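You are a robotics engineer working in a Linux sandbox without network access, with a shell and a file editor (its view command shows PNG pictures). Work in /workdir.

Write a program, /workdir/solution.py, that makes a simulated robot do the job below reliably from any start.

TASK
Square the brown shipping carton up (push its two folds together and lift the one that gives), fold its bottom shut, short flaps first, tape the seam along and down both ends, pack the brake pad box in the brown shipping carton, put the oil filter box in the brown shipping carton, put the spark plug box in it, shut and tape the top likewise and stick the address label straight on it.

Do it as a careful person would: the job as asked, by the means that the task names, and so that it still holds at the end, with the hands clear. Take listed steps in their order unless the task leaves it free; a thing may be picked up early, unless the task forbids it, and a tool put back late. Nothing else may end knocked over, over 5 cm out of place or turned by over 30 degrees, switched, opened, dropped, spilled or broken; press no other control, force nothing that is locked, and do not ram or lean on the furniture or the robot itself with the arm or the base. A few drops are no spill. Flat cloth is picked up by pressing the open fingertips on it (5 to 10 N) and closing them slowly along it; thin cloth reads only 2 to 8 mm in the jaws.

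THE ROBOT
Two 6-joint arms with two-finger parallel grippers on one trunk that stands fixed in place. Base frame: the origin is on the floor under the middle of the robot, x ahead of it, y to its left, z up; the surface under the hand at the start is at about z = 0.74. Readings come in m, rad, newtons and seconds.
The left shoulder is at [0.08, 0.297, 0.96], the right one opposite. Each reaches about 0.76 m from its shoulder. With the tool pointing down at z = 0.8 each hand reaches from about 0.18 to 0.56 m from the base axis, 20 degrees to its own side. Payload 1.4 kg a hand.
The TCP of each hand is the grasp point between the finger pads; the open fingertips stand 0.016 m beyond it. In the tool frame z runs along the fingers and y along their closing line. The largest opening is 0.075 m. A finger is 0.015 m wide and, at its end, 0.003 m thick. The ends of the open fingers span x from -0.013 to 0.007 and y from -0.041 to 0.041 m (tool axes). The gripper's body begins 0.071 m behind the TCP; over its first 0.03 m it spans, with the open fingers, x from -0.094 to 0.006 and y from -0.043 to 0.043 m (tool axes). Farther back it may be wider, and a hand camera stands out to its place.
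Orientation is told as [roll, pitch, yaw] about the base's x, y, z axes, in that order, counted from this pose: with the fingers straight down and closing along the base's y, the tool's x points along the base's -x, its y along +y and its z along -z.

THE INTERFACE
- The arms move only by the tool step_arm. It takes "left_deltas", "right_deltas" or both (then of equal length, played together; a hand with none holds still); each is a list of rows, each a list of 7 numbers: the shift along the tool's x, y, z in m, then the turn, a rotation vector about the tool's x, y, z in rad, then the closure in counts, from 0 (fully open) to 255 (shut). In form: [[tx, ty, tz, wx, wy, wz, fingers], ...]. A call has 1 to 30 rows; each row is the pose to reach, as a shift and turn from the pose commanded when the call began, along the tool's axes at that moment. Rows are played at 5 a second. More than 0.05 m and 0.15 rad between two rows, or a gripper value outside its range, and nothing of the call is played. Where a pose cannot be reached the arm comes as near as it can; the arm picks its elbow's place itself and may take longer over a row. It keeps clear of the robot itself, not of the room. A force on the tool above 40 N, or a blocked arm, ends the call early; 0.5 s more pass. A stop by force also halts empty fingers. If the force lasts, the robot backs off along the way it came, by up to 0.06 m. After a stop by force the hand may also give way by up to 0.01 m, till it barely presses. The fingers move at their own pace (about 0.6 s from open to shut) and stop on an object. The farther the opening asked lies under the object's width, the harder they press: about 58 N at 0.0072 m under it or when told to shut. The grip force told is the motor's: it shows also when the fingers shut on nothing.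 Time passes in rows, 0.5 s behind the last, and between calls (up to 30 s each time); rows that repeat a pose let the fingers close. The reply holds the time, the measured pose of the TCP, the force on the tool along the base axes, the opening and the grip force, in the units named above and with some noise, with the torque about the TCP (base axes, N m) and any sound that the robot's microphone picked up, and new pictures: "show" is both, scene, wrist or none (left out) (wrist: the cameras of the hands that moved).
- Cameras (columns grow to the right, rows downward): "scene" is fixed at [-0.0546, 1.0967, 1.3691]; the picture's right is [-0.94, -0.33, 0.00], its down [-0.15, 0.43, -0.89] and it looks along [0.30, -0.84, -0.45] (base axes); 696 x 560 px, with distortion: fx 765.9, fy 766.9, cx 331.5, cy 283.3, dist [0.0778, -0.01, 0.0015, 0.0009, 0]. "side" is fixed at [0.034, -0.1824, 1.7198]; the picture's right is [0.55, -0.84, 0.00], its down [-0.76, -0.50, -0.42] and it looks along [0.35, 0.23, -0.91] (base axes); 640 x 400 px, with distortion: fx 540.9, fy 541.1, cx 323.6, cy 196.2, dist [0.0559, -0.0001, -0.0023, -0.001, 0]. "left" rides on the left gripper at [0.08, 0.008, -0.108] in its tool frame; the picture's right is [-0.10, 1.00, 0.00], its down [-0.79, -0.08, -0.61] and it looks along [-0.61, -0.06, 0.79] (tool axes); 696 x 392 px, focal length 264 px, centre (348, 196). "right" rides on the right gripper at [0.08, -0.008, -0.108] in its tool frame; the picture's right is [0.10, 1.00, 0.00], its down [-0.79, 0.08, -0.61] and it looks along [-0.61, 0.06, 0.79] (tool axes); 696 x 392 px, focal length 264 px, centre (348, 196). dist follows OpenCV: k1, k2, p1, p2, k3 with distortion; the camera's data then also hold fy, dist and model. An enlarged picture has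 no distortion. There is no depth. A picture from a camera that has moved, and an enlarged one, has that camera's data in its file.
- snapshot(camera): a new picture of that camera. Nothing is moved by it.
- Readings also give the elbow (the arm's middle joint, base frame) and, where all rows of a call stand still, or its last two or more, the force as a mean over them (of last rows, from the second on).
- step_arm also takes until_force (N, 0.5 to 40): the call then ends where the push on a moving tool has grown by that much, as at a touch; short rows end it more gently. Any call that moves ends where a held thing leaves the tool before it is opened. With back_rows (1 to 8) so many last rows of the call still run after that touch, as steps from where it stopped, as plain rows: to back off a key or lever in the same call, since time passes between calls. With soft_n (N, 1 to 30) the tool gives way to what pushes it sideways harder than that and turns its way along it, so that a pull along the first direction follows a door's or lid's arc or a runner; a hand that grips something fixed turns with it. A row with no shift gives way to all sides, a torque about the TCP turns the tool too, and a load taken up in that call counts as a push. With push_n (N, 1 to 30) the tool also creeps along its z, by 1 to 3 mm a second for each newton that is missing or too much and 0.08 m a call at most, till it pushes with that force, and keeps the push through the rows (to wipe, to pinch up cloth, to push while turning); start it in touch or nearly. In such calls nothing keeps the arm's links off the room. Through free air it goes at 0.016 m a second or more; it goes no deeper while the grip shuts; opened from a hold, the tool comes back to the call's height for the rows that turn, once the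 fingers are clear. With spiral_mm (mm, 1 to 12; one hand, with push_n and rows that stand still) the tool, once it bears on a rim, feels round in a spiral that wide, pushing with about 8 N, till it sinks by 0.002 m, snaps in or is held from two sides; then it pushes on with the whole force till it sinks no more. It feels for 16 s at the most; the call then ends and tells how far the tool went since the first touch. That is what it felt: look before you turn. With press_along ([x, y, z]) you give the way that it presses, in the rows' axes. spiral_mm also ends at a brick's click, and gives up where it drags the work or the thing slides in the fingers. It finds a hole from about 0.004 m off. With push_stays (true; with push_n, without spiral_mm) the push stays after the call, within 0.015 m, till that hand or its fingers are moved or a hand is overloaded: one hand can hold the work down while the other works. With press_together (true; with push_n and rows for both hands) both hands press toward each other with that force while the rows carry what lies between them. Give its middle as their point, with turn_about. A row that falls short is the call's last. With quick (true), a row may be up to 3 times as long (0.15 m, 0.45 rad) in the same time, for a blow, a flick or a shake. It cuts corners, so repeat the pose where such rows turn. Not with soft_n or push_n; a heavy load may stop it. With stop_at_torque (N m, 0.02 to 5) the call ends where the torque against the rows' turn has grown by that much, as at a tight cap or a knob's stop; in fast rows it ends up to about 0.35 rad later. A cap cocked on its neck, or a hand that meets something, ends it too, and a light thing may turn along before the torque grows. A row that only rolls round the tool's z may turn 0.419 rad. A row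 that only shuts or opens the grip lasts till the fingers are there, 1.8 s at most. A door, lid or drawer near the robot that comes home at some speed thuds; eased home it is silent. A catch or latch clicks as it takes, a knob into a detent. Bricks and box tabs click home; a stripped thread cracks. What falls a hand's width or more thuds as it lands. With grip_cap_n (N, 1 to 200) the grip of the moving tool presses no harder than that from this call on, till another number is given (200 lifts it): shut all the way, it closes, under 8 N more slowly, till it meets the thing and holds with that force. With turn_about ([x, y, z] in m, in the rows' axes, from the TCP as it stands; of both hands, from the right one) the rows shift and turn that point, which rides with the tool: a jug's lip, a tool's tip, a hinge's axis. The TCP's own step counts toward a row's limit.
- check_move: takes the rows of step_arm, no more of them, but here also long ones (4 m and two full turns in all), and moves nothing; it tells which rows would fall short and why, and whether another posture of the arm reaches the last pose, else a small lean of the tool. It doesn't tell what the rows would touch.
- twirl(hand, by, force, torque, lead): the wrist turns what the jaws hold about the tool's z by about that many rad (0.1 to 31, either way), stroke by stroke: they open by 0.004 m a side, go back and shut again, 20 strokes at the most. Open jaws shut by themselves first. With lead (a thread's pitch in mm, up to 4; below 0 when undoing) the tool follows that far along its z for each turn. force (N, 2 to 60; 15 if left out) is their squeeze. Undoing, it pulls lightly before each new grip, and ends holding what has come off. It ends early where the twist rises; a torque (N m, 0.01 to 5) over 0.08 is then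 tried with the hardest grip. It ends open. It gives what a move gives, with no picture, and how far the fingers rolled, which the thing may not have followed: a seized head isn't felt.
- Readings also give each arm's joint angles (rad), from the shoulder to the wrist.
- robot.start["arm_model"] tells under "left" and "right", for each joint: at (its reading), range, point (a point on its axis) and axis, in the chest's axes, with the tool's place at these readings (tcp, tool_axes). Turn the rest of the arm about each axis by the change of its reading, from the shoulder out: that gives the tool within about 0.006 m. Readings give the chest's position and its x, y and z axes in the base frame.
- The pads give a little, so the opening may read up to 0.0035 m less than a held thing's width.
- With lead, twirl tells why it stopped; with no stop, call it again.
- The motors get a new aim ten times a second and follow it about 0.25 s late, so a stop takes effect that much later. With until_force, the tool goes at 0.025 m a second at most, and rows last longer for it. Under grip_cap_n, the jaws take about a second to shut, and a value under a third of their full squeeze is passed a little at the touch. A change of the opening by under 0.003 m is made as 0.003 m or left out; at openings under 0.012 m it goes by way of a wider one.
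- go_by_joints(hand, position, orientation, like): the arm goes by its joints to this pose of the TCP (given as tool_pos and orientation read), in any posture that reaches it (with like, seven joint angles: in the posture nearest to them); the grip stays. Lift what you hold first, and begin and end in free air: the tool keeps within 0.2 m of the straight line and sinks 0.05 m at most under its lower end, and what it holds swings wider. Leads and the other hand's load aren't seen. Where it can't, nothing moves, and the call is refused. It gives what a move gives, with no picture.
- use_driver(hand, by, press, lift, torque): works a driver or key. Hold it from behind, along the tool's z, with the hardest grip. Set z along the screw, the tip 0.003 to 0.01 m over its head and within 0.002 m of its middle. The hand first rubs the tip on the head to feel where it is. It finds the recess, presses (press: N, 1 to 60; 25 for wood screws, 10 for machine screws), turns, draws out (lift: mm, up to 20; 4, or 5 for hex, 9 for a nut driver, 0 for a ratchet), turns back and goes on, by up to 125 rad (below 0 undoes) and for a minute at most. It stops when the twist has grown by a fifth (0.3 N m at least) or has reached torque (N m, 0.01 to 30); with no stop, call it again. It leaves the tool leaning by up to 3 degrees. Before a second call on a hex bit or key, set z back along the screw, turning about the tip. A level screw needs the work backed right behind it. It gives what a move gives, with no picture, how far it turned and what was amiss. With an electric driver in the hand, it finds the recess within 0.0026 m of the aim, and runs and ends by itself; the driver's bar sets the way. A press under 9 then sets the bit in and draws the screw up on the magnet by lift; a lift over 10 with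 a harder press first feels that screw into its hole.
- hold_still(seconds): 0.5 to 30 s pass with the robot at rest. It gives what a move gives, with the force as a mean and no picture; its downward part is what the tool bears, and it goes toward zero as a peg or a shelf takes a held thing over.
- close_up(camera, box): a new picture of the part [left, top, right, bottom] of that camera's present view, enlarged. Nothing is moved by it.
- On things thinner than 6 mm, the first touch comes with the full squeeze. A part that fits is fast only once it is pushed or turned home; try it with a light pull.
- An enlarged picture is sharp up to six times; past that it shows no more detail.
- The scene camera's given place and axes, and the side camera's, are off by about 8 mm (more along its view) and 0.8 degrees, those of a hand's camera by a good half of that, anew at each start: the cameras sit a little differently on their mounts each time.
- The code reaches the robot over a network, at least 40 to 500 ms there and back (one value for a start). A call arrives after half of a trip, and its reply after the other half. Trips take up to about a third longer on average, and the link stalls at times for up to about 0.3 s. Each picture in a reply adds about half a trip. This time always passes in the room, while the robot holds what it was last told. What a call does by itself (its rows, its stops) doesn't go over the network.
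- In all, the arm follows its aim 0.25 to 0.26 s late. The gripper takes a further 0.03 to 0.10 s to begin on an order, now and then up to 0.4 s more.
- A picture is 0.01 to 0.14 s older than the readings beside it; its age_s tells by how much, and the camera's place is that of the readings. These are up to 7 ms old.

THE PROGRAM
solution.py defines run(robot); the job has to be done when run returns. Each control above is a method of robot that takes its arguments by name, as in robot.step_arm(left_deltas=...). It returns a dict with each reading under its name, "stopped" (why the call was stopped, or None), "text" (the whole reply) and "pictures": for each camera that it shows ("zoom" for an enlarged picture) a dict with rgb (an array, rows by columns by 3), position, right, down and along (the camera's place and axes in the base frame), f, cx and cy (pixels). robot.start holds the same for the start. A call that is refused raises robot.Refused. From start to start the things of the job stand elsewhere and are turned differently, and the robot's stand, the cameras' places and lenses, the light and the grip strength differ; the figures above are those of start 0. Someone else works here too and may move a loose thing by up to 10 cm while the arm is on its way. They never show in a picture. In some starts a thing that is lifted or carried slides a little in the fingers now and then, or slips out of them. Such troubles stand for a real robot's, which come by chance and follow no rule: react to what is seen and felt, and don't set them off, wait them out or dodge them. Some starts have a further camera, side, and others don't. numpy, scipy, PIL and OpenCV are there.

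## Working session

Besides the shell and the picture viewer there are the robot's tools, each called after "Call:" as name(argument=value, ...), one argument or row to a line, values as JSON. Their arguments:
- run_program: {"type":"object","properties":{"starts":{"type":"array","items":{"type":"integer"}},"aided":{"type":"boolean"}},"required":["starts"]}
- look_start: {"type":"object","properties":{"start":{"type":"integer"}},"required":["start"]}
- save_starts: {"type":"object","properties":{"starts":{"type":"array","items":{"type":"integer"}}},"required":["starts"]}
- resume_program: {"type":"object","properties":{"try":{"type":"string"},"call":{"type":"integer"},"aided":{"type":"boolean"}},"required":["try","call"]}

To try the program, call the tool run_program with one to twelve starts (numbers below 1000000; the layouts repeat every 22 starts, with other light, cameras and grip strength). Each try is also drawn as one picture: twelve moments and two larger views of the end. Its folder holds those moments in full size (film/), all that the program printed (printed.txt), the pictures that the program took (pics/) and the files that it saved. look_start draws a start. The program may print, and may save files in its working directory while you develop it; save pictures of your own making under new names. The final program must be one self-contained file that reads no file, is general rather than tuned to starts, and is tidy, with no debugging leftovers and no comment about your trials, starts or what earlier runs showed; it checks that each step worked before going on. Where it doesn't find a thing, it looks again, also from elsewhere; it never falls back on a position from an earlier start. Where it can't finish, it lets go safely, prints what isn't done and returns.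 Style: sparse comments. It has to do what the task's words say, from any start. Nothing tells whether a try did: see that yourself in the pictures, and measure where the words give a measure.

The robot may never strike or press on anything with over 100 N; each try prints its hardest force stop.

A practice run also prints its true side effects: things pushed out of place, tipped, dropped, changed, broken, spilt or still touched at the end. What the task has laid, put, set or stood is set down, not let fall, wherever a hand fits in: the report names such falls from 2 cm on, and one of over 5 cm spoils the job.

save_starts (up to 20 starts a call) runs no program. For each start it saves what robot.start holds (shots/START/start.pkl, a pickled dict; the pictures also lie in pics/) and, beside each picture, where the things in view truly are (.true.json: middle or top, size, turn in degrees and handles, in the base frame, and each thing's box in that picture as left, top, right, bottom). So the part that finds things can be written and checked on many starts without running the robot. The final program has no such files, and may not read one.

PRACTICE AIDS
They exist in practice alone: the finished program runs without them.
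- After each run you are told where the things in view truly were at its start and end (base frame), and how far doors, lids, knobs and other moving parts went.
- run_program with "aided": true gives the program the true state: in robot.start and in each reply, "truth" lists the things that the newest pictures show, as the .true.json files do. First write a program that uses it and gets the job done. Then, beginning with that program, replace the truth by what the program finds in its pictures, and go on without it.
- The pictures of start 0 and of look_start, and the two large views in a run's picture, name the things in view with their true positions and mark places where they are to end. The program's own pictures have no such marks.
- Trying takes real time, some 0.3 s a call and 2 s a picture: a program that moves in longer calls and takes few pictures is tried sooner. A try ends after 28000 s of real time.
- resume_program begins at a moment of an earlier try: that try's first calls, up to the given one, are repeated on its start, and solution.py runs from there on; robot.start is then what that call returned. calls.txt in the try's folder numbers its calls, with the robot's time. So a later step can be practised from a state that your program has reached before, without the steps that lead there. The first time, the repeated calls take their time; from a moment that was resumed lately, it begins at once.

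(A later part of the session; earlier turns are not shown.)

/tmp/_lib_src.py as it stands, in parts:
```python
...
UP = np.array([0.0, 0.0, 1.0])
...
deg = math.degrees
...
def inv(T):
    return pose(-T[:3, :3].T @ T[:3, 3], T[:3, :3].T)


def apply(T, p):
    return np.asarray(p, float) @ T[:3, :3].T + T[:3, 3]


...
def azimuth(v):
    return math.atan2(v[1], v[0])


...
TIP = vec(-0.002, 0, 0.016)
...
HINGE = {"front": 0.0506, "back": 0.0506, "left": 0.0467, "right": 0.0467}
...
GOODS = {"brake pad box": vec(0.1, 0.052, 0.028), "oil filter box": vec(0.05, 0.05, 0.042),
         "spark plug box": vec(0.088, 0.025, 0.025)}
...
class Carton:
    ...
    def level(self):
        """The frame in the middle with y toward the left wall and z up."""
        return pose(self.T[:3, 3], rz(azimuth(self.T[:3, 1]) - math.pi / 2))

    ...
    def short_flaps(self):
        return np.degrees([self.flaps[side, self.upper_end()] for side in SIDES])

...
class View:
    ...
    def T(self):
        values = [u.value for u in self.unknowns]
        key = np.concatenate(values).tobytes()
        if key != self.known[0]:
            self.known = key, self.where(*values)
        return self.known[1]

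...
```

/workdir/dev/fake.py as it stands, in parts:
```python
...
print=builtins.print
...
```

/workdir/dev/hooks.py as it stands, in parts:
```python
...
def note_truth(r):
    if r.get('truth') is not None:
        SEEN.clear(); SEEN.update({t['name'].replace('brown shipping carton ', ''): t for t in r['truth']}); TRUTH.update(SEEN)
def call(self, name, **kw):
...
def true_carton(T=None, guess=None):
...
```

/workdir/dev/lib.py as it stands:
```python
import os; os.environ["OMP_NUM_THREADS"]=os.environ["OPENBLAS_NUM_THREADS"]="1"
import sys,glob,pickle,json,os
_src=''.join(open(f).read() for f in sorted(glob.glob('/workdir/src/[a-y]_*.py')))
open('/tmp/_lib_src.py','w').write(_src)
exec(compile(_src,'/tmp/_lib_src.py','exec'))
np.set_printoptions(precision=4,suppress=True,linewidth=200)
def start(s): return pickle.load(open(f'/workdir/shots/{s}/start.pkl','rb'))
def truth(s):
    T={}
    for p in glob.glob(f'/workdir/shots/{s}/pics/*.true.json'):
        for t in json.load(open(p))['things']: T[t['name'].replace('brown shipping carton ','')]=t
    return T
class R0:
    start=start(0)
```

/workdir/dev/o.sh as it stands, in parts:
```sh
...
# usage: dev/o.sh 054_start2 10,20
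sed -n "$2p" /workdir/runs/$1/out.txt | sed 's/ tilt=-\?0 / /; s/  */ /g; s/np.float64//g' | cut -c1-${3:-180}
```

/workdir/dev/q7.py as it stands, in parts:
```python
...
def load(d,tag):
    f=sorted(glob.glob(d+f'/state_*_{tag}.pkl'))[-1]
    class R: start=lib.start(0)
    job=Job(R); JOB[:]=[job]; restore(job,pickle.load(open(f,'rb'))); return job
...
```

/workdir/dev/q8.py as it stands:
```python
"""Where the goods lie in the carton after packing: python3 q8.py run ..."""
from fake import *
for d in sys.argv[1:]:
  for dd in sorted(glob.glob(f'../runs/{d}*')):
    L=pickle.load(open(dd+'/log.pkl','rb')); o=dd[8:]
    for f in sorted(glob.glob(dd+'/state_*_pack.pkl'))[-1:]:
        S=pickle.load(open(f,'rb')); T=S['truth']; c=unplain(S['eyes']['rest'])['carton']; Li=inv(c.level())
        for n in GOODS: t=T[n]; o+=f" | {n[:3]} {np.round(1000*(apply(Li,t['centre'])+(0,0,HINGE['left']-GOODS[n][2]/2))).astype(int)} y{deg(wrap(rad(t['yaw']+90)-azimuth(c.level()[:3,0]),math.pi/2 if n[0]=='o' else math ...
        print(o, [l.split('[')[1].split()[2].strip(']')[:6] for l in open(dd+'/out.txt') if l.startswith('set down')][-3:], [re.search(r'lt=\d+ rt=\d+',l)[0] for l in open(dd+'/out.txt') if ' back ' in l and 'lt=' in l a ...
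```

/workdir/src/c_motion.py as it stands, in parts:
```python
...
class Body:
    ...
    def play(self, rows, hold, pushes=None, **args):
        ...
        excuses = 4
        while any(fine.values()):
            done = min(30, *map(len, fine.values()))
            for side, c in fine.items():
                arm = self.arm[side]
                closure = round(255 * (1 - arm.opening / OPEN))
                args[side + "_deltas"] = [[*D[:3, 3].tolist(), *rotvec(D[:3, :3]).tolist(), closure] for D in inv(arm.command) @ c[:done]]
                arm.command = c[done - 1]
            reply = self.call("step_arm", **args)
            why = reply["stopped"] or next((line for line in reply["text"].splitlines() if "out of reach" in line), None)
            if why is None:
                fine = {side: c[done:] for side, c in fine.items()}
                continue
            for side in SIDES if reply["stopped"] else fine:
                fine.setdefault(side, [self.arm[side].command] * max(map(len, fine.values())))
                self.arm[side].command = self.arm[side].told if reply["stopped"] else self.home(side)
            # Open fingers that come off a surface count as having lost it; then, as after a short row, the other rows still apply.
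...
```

View /tmp/m.png

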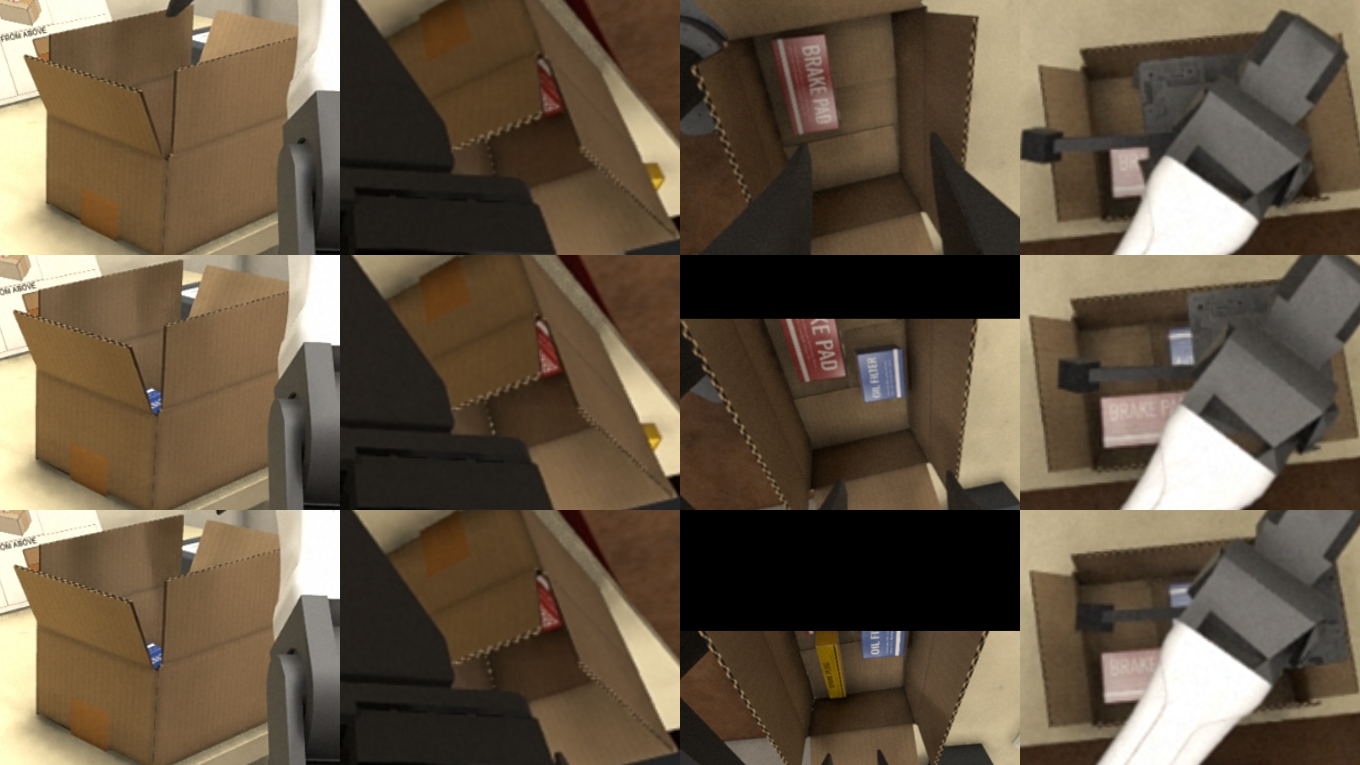

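```bash
cd /workdir/dev && sed -i "s/r'lt=\\\\d+ rt=\\\\d+',l)\[0\] for l in open(dd+'\/out.txt') if ' back ' in l and 'lt=' in l and 'rt=' in l/r'lt=\\\\d+ rt=\\\\d+',l)[0] for l in open(dd+'\/out.txt') if ' back ' in l and re.search(r'lt=\\\\d+ rt=\\\\d+',l)/" q8.py && python3 q8.py 055 056 061 | sed 's/  */ /g'; sed -n '/def on_short_flap/,/def fold_short/p' ../src/i_fold.py; sed -n '/def fold_long/,$p' ../src/i_fold.py
```

```text
055_start16 | bra [-27 46 1] y-2 t0 | oil [ 35 -12 0] y-2 t5 | spa [-32 -50 2] y-1 t0 ['0.0068', '0.0029', '0.0171'] ['lt=86 rt=88']
055_start2 | bra [-29 44 1] y-1 t0 | oil [ 34 -11 0] y-3 t5 | spa [-29 -53 2] y-1 t0 ['0.0044', '0.0067', '0.0042'] ['lt=87 rt=88']
055_start5 | bra [-31 49 1] y-0 t0 | oil [ 33 -12 0] y-1 t5 | spa [-25 -51 2] y1 t0 ['0.0203', '0.0025', '0.0005'] ['lt=87 rt=89']
056_start0 | bra [-29 48 1] y-1 t0 | oil [34 -4 -2] y1 t0 | spa [-27 -52 2] y2 t0 ['0.0048', '0.0027', '0.0044'] ['lt=87 rt=89']
056_start10 | bra [-30 45 1] y-0 t0 | oil [ 33 -11 0] y-1 t4 | spa [-27 -54 2] y-1 t0 ['0.005', '0.0071', '0.0043'] ['lt=88 rt=90']
056_start11 | bra [-29 52 1] y-0 t0 | oil [ 34 -10 0] y-1 t5 | spa [-29 -50 2] y-0 t0 ['0.0105', '0.0063', '0.0006'] ['lt=87 rt=89']
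056_start14 | bra [-30 48 1] y-0 t0 | oil [34 -8 0] y-0 t5 | spa [-26 -51 2] y1 t0 ['0.0082', '0.0051', '0.0024'] ['lt=87 rt=88']
056_start20 | bra [-29 49 1] y-1 t0 | oil [34 -8 0] y-1 t4 | spa [-27 -50 2] y0 t0 ['0.0078', '0.0102', '0.0037'] ['lt=88 rt=90']
056_start3 | bra [-31 49 1] y-1 t0 | oil [ 36 -12 0] y-1 t5 | spa [-29 -53 2] y-0 t0 ['0.0062', '0.0023', '0.0053'] ['lt=87 rt=89']
056_start4 | bra [-31 48 1] y-1 t0 | oil [ 36 -12 0] y-1 t5 | spa [-31 -50 2] y0 t0 ['0.005', '0.0102', '0.0053'] ['lt=87 rt=89']
056_start7 | bra [-26 48 1] y-2 t0 | oil [ 36 -12 0] y-1 t5 | spa [-27 -54 2] y1 t0 ['0.0056', '0.0041', '0.0034'] ['lt=88 rt=90']
056_start8 | bra [-30 48 1] y-0 t0 | oil [35 -9 0] y-0 t4 | spa [-26 -50 2] y1 t0 ['0.0037', '0.0048', '0.0036'] ['lt=87 rt=89']
056_start9 | bra [-28 46 1] y-1 t0 | oil [37 -8 0] y-1 t5 | spa [-32 -50 2] y0 t0 ['0.006', '0.0094', '0.02'] ['lt=87 rt=89']
061_start1 | bra [-31 48 1] y-1 t0 | oil [ 34 -12 0] y-2 t5 | spa [-28 -54 2] y-0 t0 ['0.0053', '0.0036', '0.0029'] ['lt=87 rt=89']
061_start12 | bra [-28 49 1] y-1 t0 | oil [ 34 -14 0] y-2 t5 | spa [-26 -53 2] y1 t0 ['0.0063', '0.0032', '0.004'] ['lt=87 rt=89']
061_start15 | bra [-30 47 1] y0 t0 | oil [ 38 -13 0] y-1 t5 | spa [-26 -54 2] y0 t0 ['0.0091', '0.0036', '0.0038'] ['lt=87 rt=89']
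061_start17 | bra [-31 48 1] y-1 t0 | oil [ 34 -13 0] y-1 t5 | spa [-28 -54 2] y0 t0 ['0.0064', '0.003', '0.0021'] ['lt=87 rt=88']
061_start21 | bra [-26 46 1] y-2 t0 | oil [ 39 -13 0] y-2 t5 | spa [-24 -53 2] y-2 t0 ['0.0045', '0.0057', '0.0041'] ['lt=87 rt=89']
061_start24 | bra [-30 42 1] y-1 t0 | oil [ 34 -13 0] y-1 t5 | spa [-32 -50 16] y-1 t19 ['0.0061', '0.0035', '0.0224'] ['lt=87 rt=80']
061_start27 | bra [-28 47 1] y-1 t0 | oil [ 36 -12 0] y-2 t5 | spa [-28 -52 2] y0 t0 ['0.0065', '0.0043', '0.0057'] ['lt=87 rt=89']
061_start6 | bra [-23 38 1] y-3 t0 | oil [32 -3 0] y-3 t4 | spa [-32 -52 16] y-2 t20 ['0.0078', '0.0113', '0.019'] ['lt=89 rt=84']
    def on_short_flap(L, side, angle, face=1, radius=0.055):
        """Fingertips on a short flap's outer face, or with a face of -1 on its inner one."""
        s, degrees = SIGN[side], deg(angle)
        roll = np.interp(degrees, (-50, 0, 100, 140), (40, 20, 20, 3)) if face > 0 else np.interp(degrees, (-50, 0), (10, 2))
        inward, outward = vec(0, -s * math.sin(angle), math.cos(angle)), vec(0, s * math.cos(angle), math.sin(angle))
        point = vec(np.interp(degrees, (80, 115), (-0.026, -0.034)), s * (LENGTH + BOARD) / 2, HINGE[side]) + radius * inward + face * (BOARD / 2 + 0.002) * outward
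        return L @ tip_at(point, rx(-s * rad(roll)) @ down(0, rad(np.interp(degrees, (90, 130), (15, 0)))))

    def sweep(self, L, start, end, face=1, **args):
        angles = np.radians(np.linspace(start, end, 2 + int(abs(end - start) / 15)))
        self.body.move(**{side: [self.on_short_flap(L, side, a, face) for a in angles] for side in SIDES}, **args)

    def fold_short(self, deepest):
    def fold_long(self, side):
        """One hand folds the long flap on its side. The other backs the carton on the opposite flap or, once that is folded, astride its hinge."""
        body, L, mate = self.body, self.carton.level(), OTHER[side]
        angle, backed = self.carton.long_flap(side), self.carton.long_flap(mate)
        radius, low = 0.064, np.interp(backed, (0, rad(45)), (0.044, 0.022))
        on_hinge = mate == "left" and backed > rad(35)
        span = {"left": 0.032 if on_hinge else SHUT, "right": 0.06}

        def facing(hand, a):
            return L[:3, :3] @ vec(SIGN[hand] * math.cos(a), 0, math.sin(a))

        def point(hand, a, r):
            return apply(L, (SIGN[hand] * (WIDTH + BOARD) / 2, 0, HINGE["front"])) + r * facing(hand, a + math.pi / 2)

        def on_flap(hand, a, r, off=0.0, R=None):
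            return poking(point(hand, a, r) + off * facing(hand, a), posture[hand] if R is None else R, -facing(hand, a), span[hand])

        def backing(off=0.0, R=None):
            R = posture[mate] if R is None else R
            if on_hinge:
                return poking(point(mate, 0, 0) + (off - 0.006) * facing(mate, rad(35)), R, -facing(mate, rad(35)), span[mate])
            return on_flap(mate, backed + rad(8) * (off == 0), low, off, R)

        def best_posture(hand, clear, working):
            if hand == "right":
                options = [down(0, rad(pitch)) for pitch in (45, 38, 52, 30, 60)]
            else:
                ranges = ((-90,), (25, 38, 50), (55, 45)) if on_hinge else ((0, -110, -90, -130), (40, 15, 55), (20, 0, 35))
                options = [leaning(down(rad(yaw), rad(pitch)), vec(1, 0, 0), rad(lean)) for yaw, pitch, lean in itertools.product(*ranges)]
            R, merit = body.best(hand, L[:3, :3] @ options, lambda R: [clear(R)], width=span[hand],
                                 also=lambda R: min(0.7, body.merit(hand, working(R), ("carton",), span[hand])))
            print('posture', hand, (R[:, 2] @ L[:3, :3]).round(2), round(merit, 2))  # dev
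            return R
        posture = {side: best_posture(side, lambda R: on_flap(side, angle, radius, 0.028, R), lambda R: [on_flap(side, a, radius, 0, R) for a in (angle, 0.8, 1.57)]),
                   mate: best_posture(mate, lambda R: backing(0.028, R), lambda R: [backing(0, R)])}
        self.approach("carton", **{side: on_flap(side, angle, radius, 0.025), mate: backing(0.025)}, grip=span)
        body.move(**{side: on_flap(side, angle, radius, 0.006), mate: backing(0.006)}, speed=0.05, hold=1)
        body.settle(*SIDES, along=UP)
        angle, slant, force, give = angle + rad(6), rad(35) if on_hinge else min(backed + rad(8), rad(50)), 6.0, STILL
        body.move(**{side: on_flap(side, angle, radius), mate: backing()}, speed=0.05)
        for _ in range(12):
            aim = angle + rad(14)
            push = {side: -force * facing(side, angle + rad(6)), mate: -force * math.cos(angle + rad(6)) / math.cos(slant) * facing(mate, slant)}
            body.move(**{side: shifted(on_flap(side, aim, 0.064 - 0.006 * aim), give / 2)}, push=push, speed=0.06, hold=1, rows=2)
            give = ((body.arm[mate].tip - apply(body.arm[mate].aim, TIP)) @ facing(mate, slant) / math.cos(slant) + 0.002) * facing(mate, 0)
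            tip = point(side, aim, 0.064 - 0.006 * aim) + body.arm[side].tip - apply(body.arm[side].aim, TIP) - give / 2 - point(side, 0, 0)
            radius = math.hypot(tip @ L[:3, 0], tip[2])
            angle = math.atan2(-tip @ facing(side, 0), tip[2]) - 0.002 / radius
            force = np.clip(force + 10 * (aim - angle - 0.05), 3, 15)
            self.check(f'fold {deg(angle):.0f} f={force:.1f} r={radius:.3f} give={give @ L[:3, 0]:.3f}')
            slipped = not 0.04 < radius < FLAP or np.linalg.norm(give) > 0.02
            if slipped or angle > rad(62):
                break
        L = shifted(L, give)
        if not slipped and angle > rad(62):
            radius, angle = min(radius, 0.066), math.pi / 2
            body.move(**{side: on_flap(side, angle, radius)}, push={side: -max(8, force) * UP, mate: STILL}, speed=0.05)
            body.move(**{mate: backing(0.02)}, hold=12)
            self.check('flat')
        back = [on_flap(side, a, radius, 0.003) for a in np.linspace(angle, angle / 2, 4)]
        body.move(**{side: back, mate: backing(0.02)}, push=SLACK, speed=0.06)
        body.move(**{side: on_flap(side, angle / 2, radius, 0.045), mate: backing(0.05)})
        self.carton.fold(0.56 * deg(angle), self.carton.long_wall(side))
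        self.check('back')
```

```bash
cd /workdir/dev && cat > q9.py <<'E'
"""A box relative to the carton, call by call: python3 q9.py run name a b"""
from fake import *
L=pickle.load(open(f'../runs/{sys.argv[1]}/log.pkl','rb')); n=[g for g in GOODS if sys.argv[2] in g][0]; T={}; c=None
for l in L:
    r=l['r']
    if r.get('truth'): S={t['name'].replace('brown shipping carton ',''):t for t in r['truth']}; T.update(S)
    if int(sys.argv[3])<=l['n']<=int(sys.argv[4]) and l['name']=='step_arm':
        c=true_carton(S,c) or c; Li=inv(c.level()); mm=lambda p:np.round(1000*np.array(p)).astype(int)
        print(l['n'],'carton',mm(c.T[:2,3]),round(deg(azimuth(c.level()[:3,0])),1),'aim',mm(apply(Li@l['aim']['left'],TIP)+HINGE['left']*UP),'tip',mm(apply(Li@l['pose']['left'],TIP)+HINGE['left']*UP),'box',(mm(apply(Li,S[n]['centre'])+(0,0,HINGE['left']-GOODS[n][2]/2)),S[n]['tilt']) if n in S else '',np.round(r['left_wrist_force']),r['left_grip_width'],np.round(c.short_flaps()))
E
python3 q9.py 061_start24 brake 520 533; grep -n "MARK.*\(spread\|pack\)" ../runs/061_start6/out.txt ../runs/061_start12/out.txt
```

```text
520 carton [417  21] -2.9 aim [ -1  43 211] tip [  0  42 211] box (array([ -3,  42, 198]), 16) [-0. -1. -5.] 0.0515 [-26. -25.]
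525 carton [417  21] -2.9 aim [-6 45 96] tip [-2 42 99] box (array([-4, 40, 88]), 1) [-6.  6. -2.] 0.0515 [-26. -25.]
526 carton [417  21] -2.9 aim [-31  45  66] tip [-26  42  67] box (array([-26,  42,  55]), 6) [ 5. -5. -2.] 0.0515 [-26. -25.]
527 carton [416  20] -3.2 aim [-30  45  66] tip [-28  42  65] box (array([-28,  42,  53]), 7) [-7.  5. -2.] 0.0515 [-26. -25.]
528 carton [414  20] -4.0 aim [-29  45  66] tip [-29  45  64] box (array([-31,  44,  53]), 7) [-7.  6. -2.] 0.0515 [-26. -25.]
529 carton [417  19] -3.5 aim [-32  46  20] tip [-30  42  22] box (array([-31,  42,  11]), 9) [-5.  3.  0.] 0.0515 [-26. -25.]
530 carton [417  19] -2.8 aim [-31  47  -2] tip [-29  42  17] box (array([-30,  43,   5]), 9) [0. 1. 0.] 0.0515 [-26. -25.]
531 carton [413  19] -2.9 aim [-25  42  17] tip [-24  42  17] box (array([-29,  42,   1]), 0) [ 4. -2.  1.] 0.0622 [-26. -25.]
532 carton [410  13] -1.8 aim [-21  49  72] tip [-20  51  68] box (array([-28,  42,   1]), 0) [ 5. -4. -1.] 0.0624 [-26. -25.]
533 carton [410  13] -1.8 aim [  6  51 211] tip [  6  52 210] box (array([-29,  42,   1]), 0) [ 5. -4.  2.] 0.0624 [-26. -25.]
../runs/061_start6/out.txt:210:MARK 18_spread 497 t 685.7
../runs/061_start6/out.txt:219:MARK 19_pack 532 t 729.6
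../runs/061_start6/out.txt:228:MARK 20_pack 564 t 772.6
../runs/061_start6/out.txt:237:MARK 21_pack 595 t 817.3
../runs/061_start12/out.txt:193:MARK 17_spread 460 t 680.2
../runs/061_start12/out.txt:202:MARK 18_pack 491 t 722.9
../runs/061_start12/out.txt:211:MARK 19_pack 522 t 773.7
../runs/061_start12/out.txt:220:MARK 20_pack 553 t 818.6
```

```bash
cd /workdir/dev && sed -n '1,/def on_short_flap/p' ../src/i_fold.py; python3 lg.py ../runs/061_start1 251 254 left right | cut -c1-250; for d in ../runs/061_start*; do grep -h "bent le" $d/out.txt | sed 's/  */ /g;s/tilt=-\?0//' | cut -c1-120; done
```

```text
# ---------------------------------------------------------------- squaring and folding

class Folder(Worker):
    @staticmethod
    def on_fold(B, angle):
        """The right hand with its fingertips on the fold between the right and back walls, at this wall angle."""
        R = rx(rad(np.interp(deg(angle), (0, 90, 150), (28, 35, 15)))) @ down(0, rad(15))
        return B @ tip_at(vec(0, -LENGTH / 2 - WIDTH * math.cos(angle), BOARD + WIDTH * math.sin(angle)), R, TIP + (0, 0.003, 0))

    @staticmethod
    def backstop(B):
        return B @ tip_at(vec(0, LENGTH / 2 + 0.014, 0), rx(rad(-28)) @ down(0, rad(15)))

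    def bend(self, B, start, end, along, backstop=False, speed=0.07):
        """Carries the fold along its arc, bearing on the right wall toward its hinge."""
        wall = B[:3, :3] @ vec(0, -math.cos(end), math.sin(end))
        across = B[:3, :3] @ vec(0, math.sin(end), math.cos(end))
        push = {"right": -along * wall + (3.5 * min(1.0, end) if end > start else 0) * across}
        if backstop:
            push["left"] = -0.8 * (push["right"] @ B[:3, 1]) * B[:3, 1] - 3 * UP
        angles = np.linspace(start, end, 2 + int(abs(end - start) / 0.15))[1:]
        return self.body.move(right=[self.on_fold(B, a) for a in angles], push=push, speed=speed)

    def open_carton(self, height):
        """Pushes the two folds together and lifts the right one; returns the floor frame if the walls came upright."""
        body, B = self.body, self.carton.floor()
        y, stop = B[:3, 1], self.backstop(B)
        flat = self.carton.angle < rad(6)
        start = rad(2) if flat else self.carton.angle
        inward = y * math.cos(start) - UP * math.sin(start)
        beside = shifted(self.on_fold(B, start), -0.016 * inward)
        self.approach("carton", shifted(stop, 0.035 * UP), shifted(beside, 0.03 * UP), grip=FISTS)
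        body.move(shifted(stop, 0.018 * UP), shifted(beside, 0.01 * UP), speed=0.05)
        for side in SIDES[:1 + flat]:
            body.touch(side, -0.03 * UP)
            if body.arm[side].tip[2] > TABLE + 0.009:
                raise Failed(f"the {side} hand does not get down to the table")
        lift = flat * (body.right.tip[2] + height - apply(beside, TIP)[2])
        B = shifted(B, (apply(inv(B), body.left.tip)[1] - 0.003 - LENGTH / 2) * y + lift * UP)
        hook = self.on_fold(B, start)
        body.move(right=[shifted(beside, lift * UP), shifted(hook, -0.013 * inward)], push={"left": -3 * UP}, speed=0.03, hold=1)
        body.settle("right", tolerance=0.002, along=UP, tries=3 * flat)
        body.move(right=shifted(hook, -0.002 * inward), speed=0.03)
        body.move(right=shifted(hook, -0.007 * inward), speed=0.03, hold=1)
        body.settle("right", tolerance=0.0012, along=UP, tries=5 * flat)
        angle, aim, force = start, start, 8.0
        for _ in range(16):
            self.bend(B, angle, aim, force, True, 0.03 + 0.06 * angle)
            fold = apply(inv(B), apply(body.right.pose, TIP + (0, 0.003, 0))) - (0, -LENGTH / 2, BOARD)
            angle, reach = math.atan2(fold[2], -fold[1]), np.linalg.norm(fold[1:]) - WIDTH
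            self.check(f'open f={force:.0f} aim={deg(aim):.0f} angle={deg(angle):.1f} reach={reach:.3f} left={(body.left.tip - apply(body.left.aim, TIP)) @ y:.3f}')
            if reach < -0.022 or angle > rad(55):
                break
            aim = min(max(aim, 1.5 * angle - start / 2) + rad(1.5), angle + rad(11.5))
            force = min(force + 3.5, 29) if angle < rad(15) or reach > 0.004 else max(force - 4, 12)
        opened = angle > rad(55) and abs(reach) < 0.022
        if opened:
            aslant = turned(body.left.aim, body.left.tip, -rad(9) * B[:3, 0])
            body.move(left=aslant)
            self.bend(B, angle, rad(97), 11, True)
            body.move(left=[shifted(aslant, 0.02 * y + 0.02 * UP), shifted(stop, 0.17 * y + 0.16 * UP)], push={"left": STILL}, speed=0.2)
            return B
        body.move(*(shifted(body.arm[side].aim, (0.02 * SIGN[side] * y + 0.04 * UP)) for side in SIDES), push=SLACK, speed=0.05)
        return None

    def overbend(self, B):
        """Bends the walls well past upright, so that they spring back to about square."""
        body = self.body
        self.check('upright')
        self.bend(B, rad(97), rad(115), 9)
        self.check('half')
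        self.bend(B, rad(115), rad(140), 5, speed=0.05)
        body.move(right=body.right.aim, hold=2)
        self.check('bent')
        self.bend(B, rad(140), rad(90), 2, speed=0.1)
        body.move(right=shifted(body.right.aim, 0.04 * UP - 0.02 * B[:3, 1]), push={"right": STILL})
        self.carton.T, self.carton.angle = pose((*B[:2, 3], TABLE + WIDTH / 2 + BOARD), B[:3, :3]), math.pi / 2
        self.check('free')

    @staticmethod
    def on_short_flap(L, side, angle, face=1, radius=0.055):
251 step t=339.0 n=7 | l tip=[0.401 0.282 0.903] e=[8 1 3] F=[ 1 -1 -3] w=0.0 g=36.6 | r tip=[ 0.394 -0.077  0.894] e=[-1  6  2] F=[-3 -1 10] w=0.0 g=37.2 
252 step t=340.9 n=6 | l tip=[0.392 0.282 0.902] e=[0 0 2] F=[ 0 -1 -2] w=0.0 g=36.7 | r tip=[ 0.392 -0.032  0.879] e=[-3  6  1] F=[-4  1 10] w=0.0 g=37.9 
253 step t=342.5 n=9 | l tip=[0.393 0.281 0.903] e=[0 0 3] F=[0 0 1] w=0.0 g=36.6 | r tip=[ 0.388 -0.027  0.855] e=[ -6 -40  16] F=[3 0 3] w=0.0 g=37.5 stopped in row 5 (right hand): the force on the tool passed 
254 go_b t=343.4 n=0 | l tip=[0.393 0.281 0.903] e=[0 0 3] F=[0 0 1] w=0.0 g=36.8 | r tip=[ 0.388 -0.027  0.855] e=[0 0 0] F=[-1  0  2] w=0.0 g=37.4 
#179 bent le=[1 0 2] re=[-16 -26 -27]: th=23 c=[401 44 773] yaw=-10 turn=0  FL=[ 1 -2 -2] FR=[-3 -3 1]
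#183 bent le=[ 0 0 -2] re=[-15 -27 -20]: th=135 c=[440 111 796] yaw=-8 turn=0  FL=[-4 -2 0] FR=[-6 -7 3]
#158 bent le=[-1 1 2] re=[ -8 -27 -22]: th=135 c=[423 173 797] yaw=-1 turn=-0  FL=[-5 -3 0] FR=[-6 -6 3]
#2311 bent le=[ 1 -1 2] re=[ -3 -21 12]: th=135 c=[424 27 797] yaw=-2 turn=-0  FL=[ 1 -1 -3] FR=[-5 -8 17]
#151 bent le=[ 0 -2 0] re=[-12 -26 -17]: th=135 c=[420 57 796] yaw=-8 turn=0  FL=[ 1 0 -3] FR=[-5 -6 7]
#156 bent le=[1 3 3] re=[ -9 -27 -20]: th=135 c=[384 182 796] yaw=-1 turn=0  FL=[-3 -3 0] FR=[-3 -6 4]
#194 bent le=[-1 0 1] re=[-14 -25 -23]: th=135 c=[460 134 796] yaw=-9 turn=-0  FL=[-5 -2 -1] FR=[-6 -6 5]
#182 bent le=[-2 -1 1] re=[-11 -31 -22]: th=135 c=[386 189 797] yaw=-0 turn=-0  FL=[-3 -4 0] FR=[-5 -7 3]
#221 bent le=[0 0 2] re=[ -4 -25 -18]: th=135 c=[405 235 797] yaw=1 turn=-0  FL=[-4 -5 -2] FR=[ -6 -10 5]
#198 bent le=[1 0 1] re=[-11 -23 -13]: th=135 c=[482 54 796] yaw=-1 turn=0  FL=[ 1 0 -2] FR=[-7 -6 6]
```

```bash
cd /workdir/dev && cat ed.py && sed -n '1,30p' ../src/a_geom.py && grep -n "^def " ../src/a_geom.py ../src/b_arm.py && sed -n '/^def choose/,/^$/p;/^def near/,/^$/p;/^def box_distance/,/^$/p' ../src/a_geom.py; sed -n '/^def eased/,/^$/p;/^REST/p' ../src/b_arm.py
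```

```text
def edit(p,*pairs):
    import glob
    p=glob.glob('/workdir/src/'+p+'_*.py')[0] if len(p)==1 else '/workdir/'+p
    s=open(p).read()
    for a,b in pairs:
        if '…' in a:
            x,y=a.split('…'); i=s.index(x); j=s.index(y,i+len(x))+len(y) if y else len(s); s=s[:i]+b+s[j:]
        else:
            assert a in s,(p,a); s=s.replace(a,b)
    open(p,'w').write(s)
import contextlib
import functools
import itertools
import math
import re

import cv2
import numpy as np
from scipy import ndimage
from scipy.linalg import block_diag
from scipy.sparse.csgraph import dijkstra
from scipy.spatial.transform import Rotation

UP = np.array([0.0, 0.0, 1.0])
DOWN_POSE = np.diag([-1.0, 1.0, -1.0])
SIDES = ("left", "right")
rad = math.radians
deg = math.degrees


def vec(*a):
    return np.array(a, float)


def unit(v):
    v = np.asarray(v, float)
    return v / (np.linalg.norm(v) + 1e-12)


def rot(v):
../src/a_geom.py:21:def vec(*a):
../src/a_geom.py:25:def unit(v):
../src/a_geom.py:30:def rot(v):
../src/a_geom.py:34:def rotvec(R):
../src/a_geom.py:38:def rx(a):
../src/a_geom.py:43:def ry(a):
../src/a_geom.py:48:def rz(a):
../src/a_geom.py:53:def wrap(a, period=2 * math.pi):
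../src/a_geom.py:57:def pose(p=(0, 0, 0), R=None):
../src/a_geom.py:65:def inv(T):
../src/a_geom.py:69:def apply(T, p):
../src/a_geom.py:73:def shifted(T, d):
../src/a_geom.py:77:def turned(T, point, turn):
../src/a_geom.py:82:def blend(A, B, t):
../src/a_geom.py:86:def gap(A, B):
../src/a_geom.py:90:def near(A, B, distance, angle):
../src/a_geom.py:94:def axes(z, x=None, y=None):
../src/a_geom.py:102:def down(yaw=0.0, pitch=0.0):
../src/a_geom.py:107:def heading(angle):
../src/a_geom.py:111:def azimuth(v):
../src/a_geom.py:115:def choose(options, merits_of, enough=1.0):
../src/b_arm.py:17:def links(side, q):
../src/b_arm.py:39:def tool(side, q):
../src/b_arm.py:43:def solve(side, T):
../src/b_arm.py:64:def jacobian(side, q):
../src/b_arm.py:78:def flawed(side, q, flaws):
../src/b_arm.py:85:def true_tool(side, q, flaws):
../src/b_arm.py:90:def tip_at(point, R, at=TIP):
../src/b_arm.py:94:def eased(side, T):
../src/b_arm.py:122:def hand_balls(width):
../src/b_arm.py:127:def poking(point, R, way, width=0.0):
../src/b_arm.py:135:def arm_balls(side, q, carried, whole=False):
../src/b_arm.py:148:def box_distance(points, box):
../src/b_arm.py:154:def ball_distance(points, radii, others, other_radii):
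../src/b_arm.py:159:def duration(q0, q1):
../src/b_arm.py:163:def between(q0, q1):
../src/b_arm.py:167:def free_path(side, q0, q1, room):
def near(A, B, distance, angle):
    return (np.array(gap(A, B)) < (distance, angle)).all()

def choose(options, merits_of, enough=1.0):
    """The earliest option whose worst merit is about the best, and that merit."""
    best = None, -math.inf
    for option in options:
        worst = enough
        for merit in merits_of(option):
            worst = min(worst, merit)
            if worst < best[1] + 0.01:
                break
        else:
            best = option, worst
        if best[1] >= enough:
            break
    return best
REST = {"left": pose((0.3, 0.36, 1.0), down(rad(-45), 0.1)), "right": pose((0.3, -0.4, 1.0), down(rad(40), 0.1))}
def eased(side, T):
    """The pose, leant toward the shoulder just enough for the wrist to reach it."""
    axis = np.cross(UP, unit((BASE[side] - T[:3, 3]) * (1, 1, 0)))
    options = [turned(T, T[:3, 3], angle * axis) for angle in np.arange(0, 0.6, 0.05)]
    return max(options, key=lambda P: min(solve(side, P)[1], 0.1))
```

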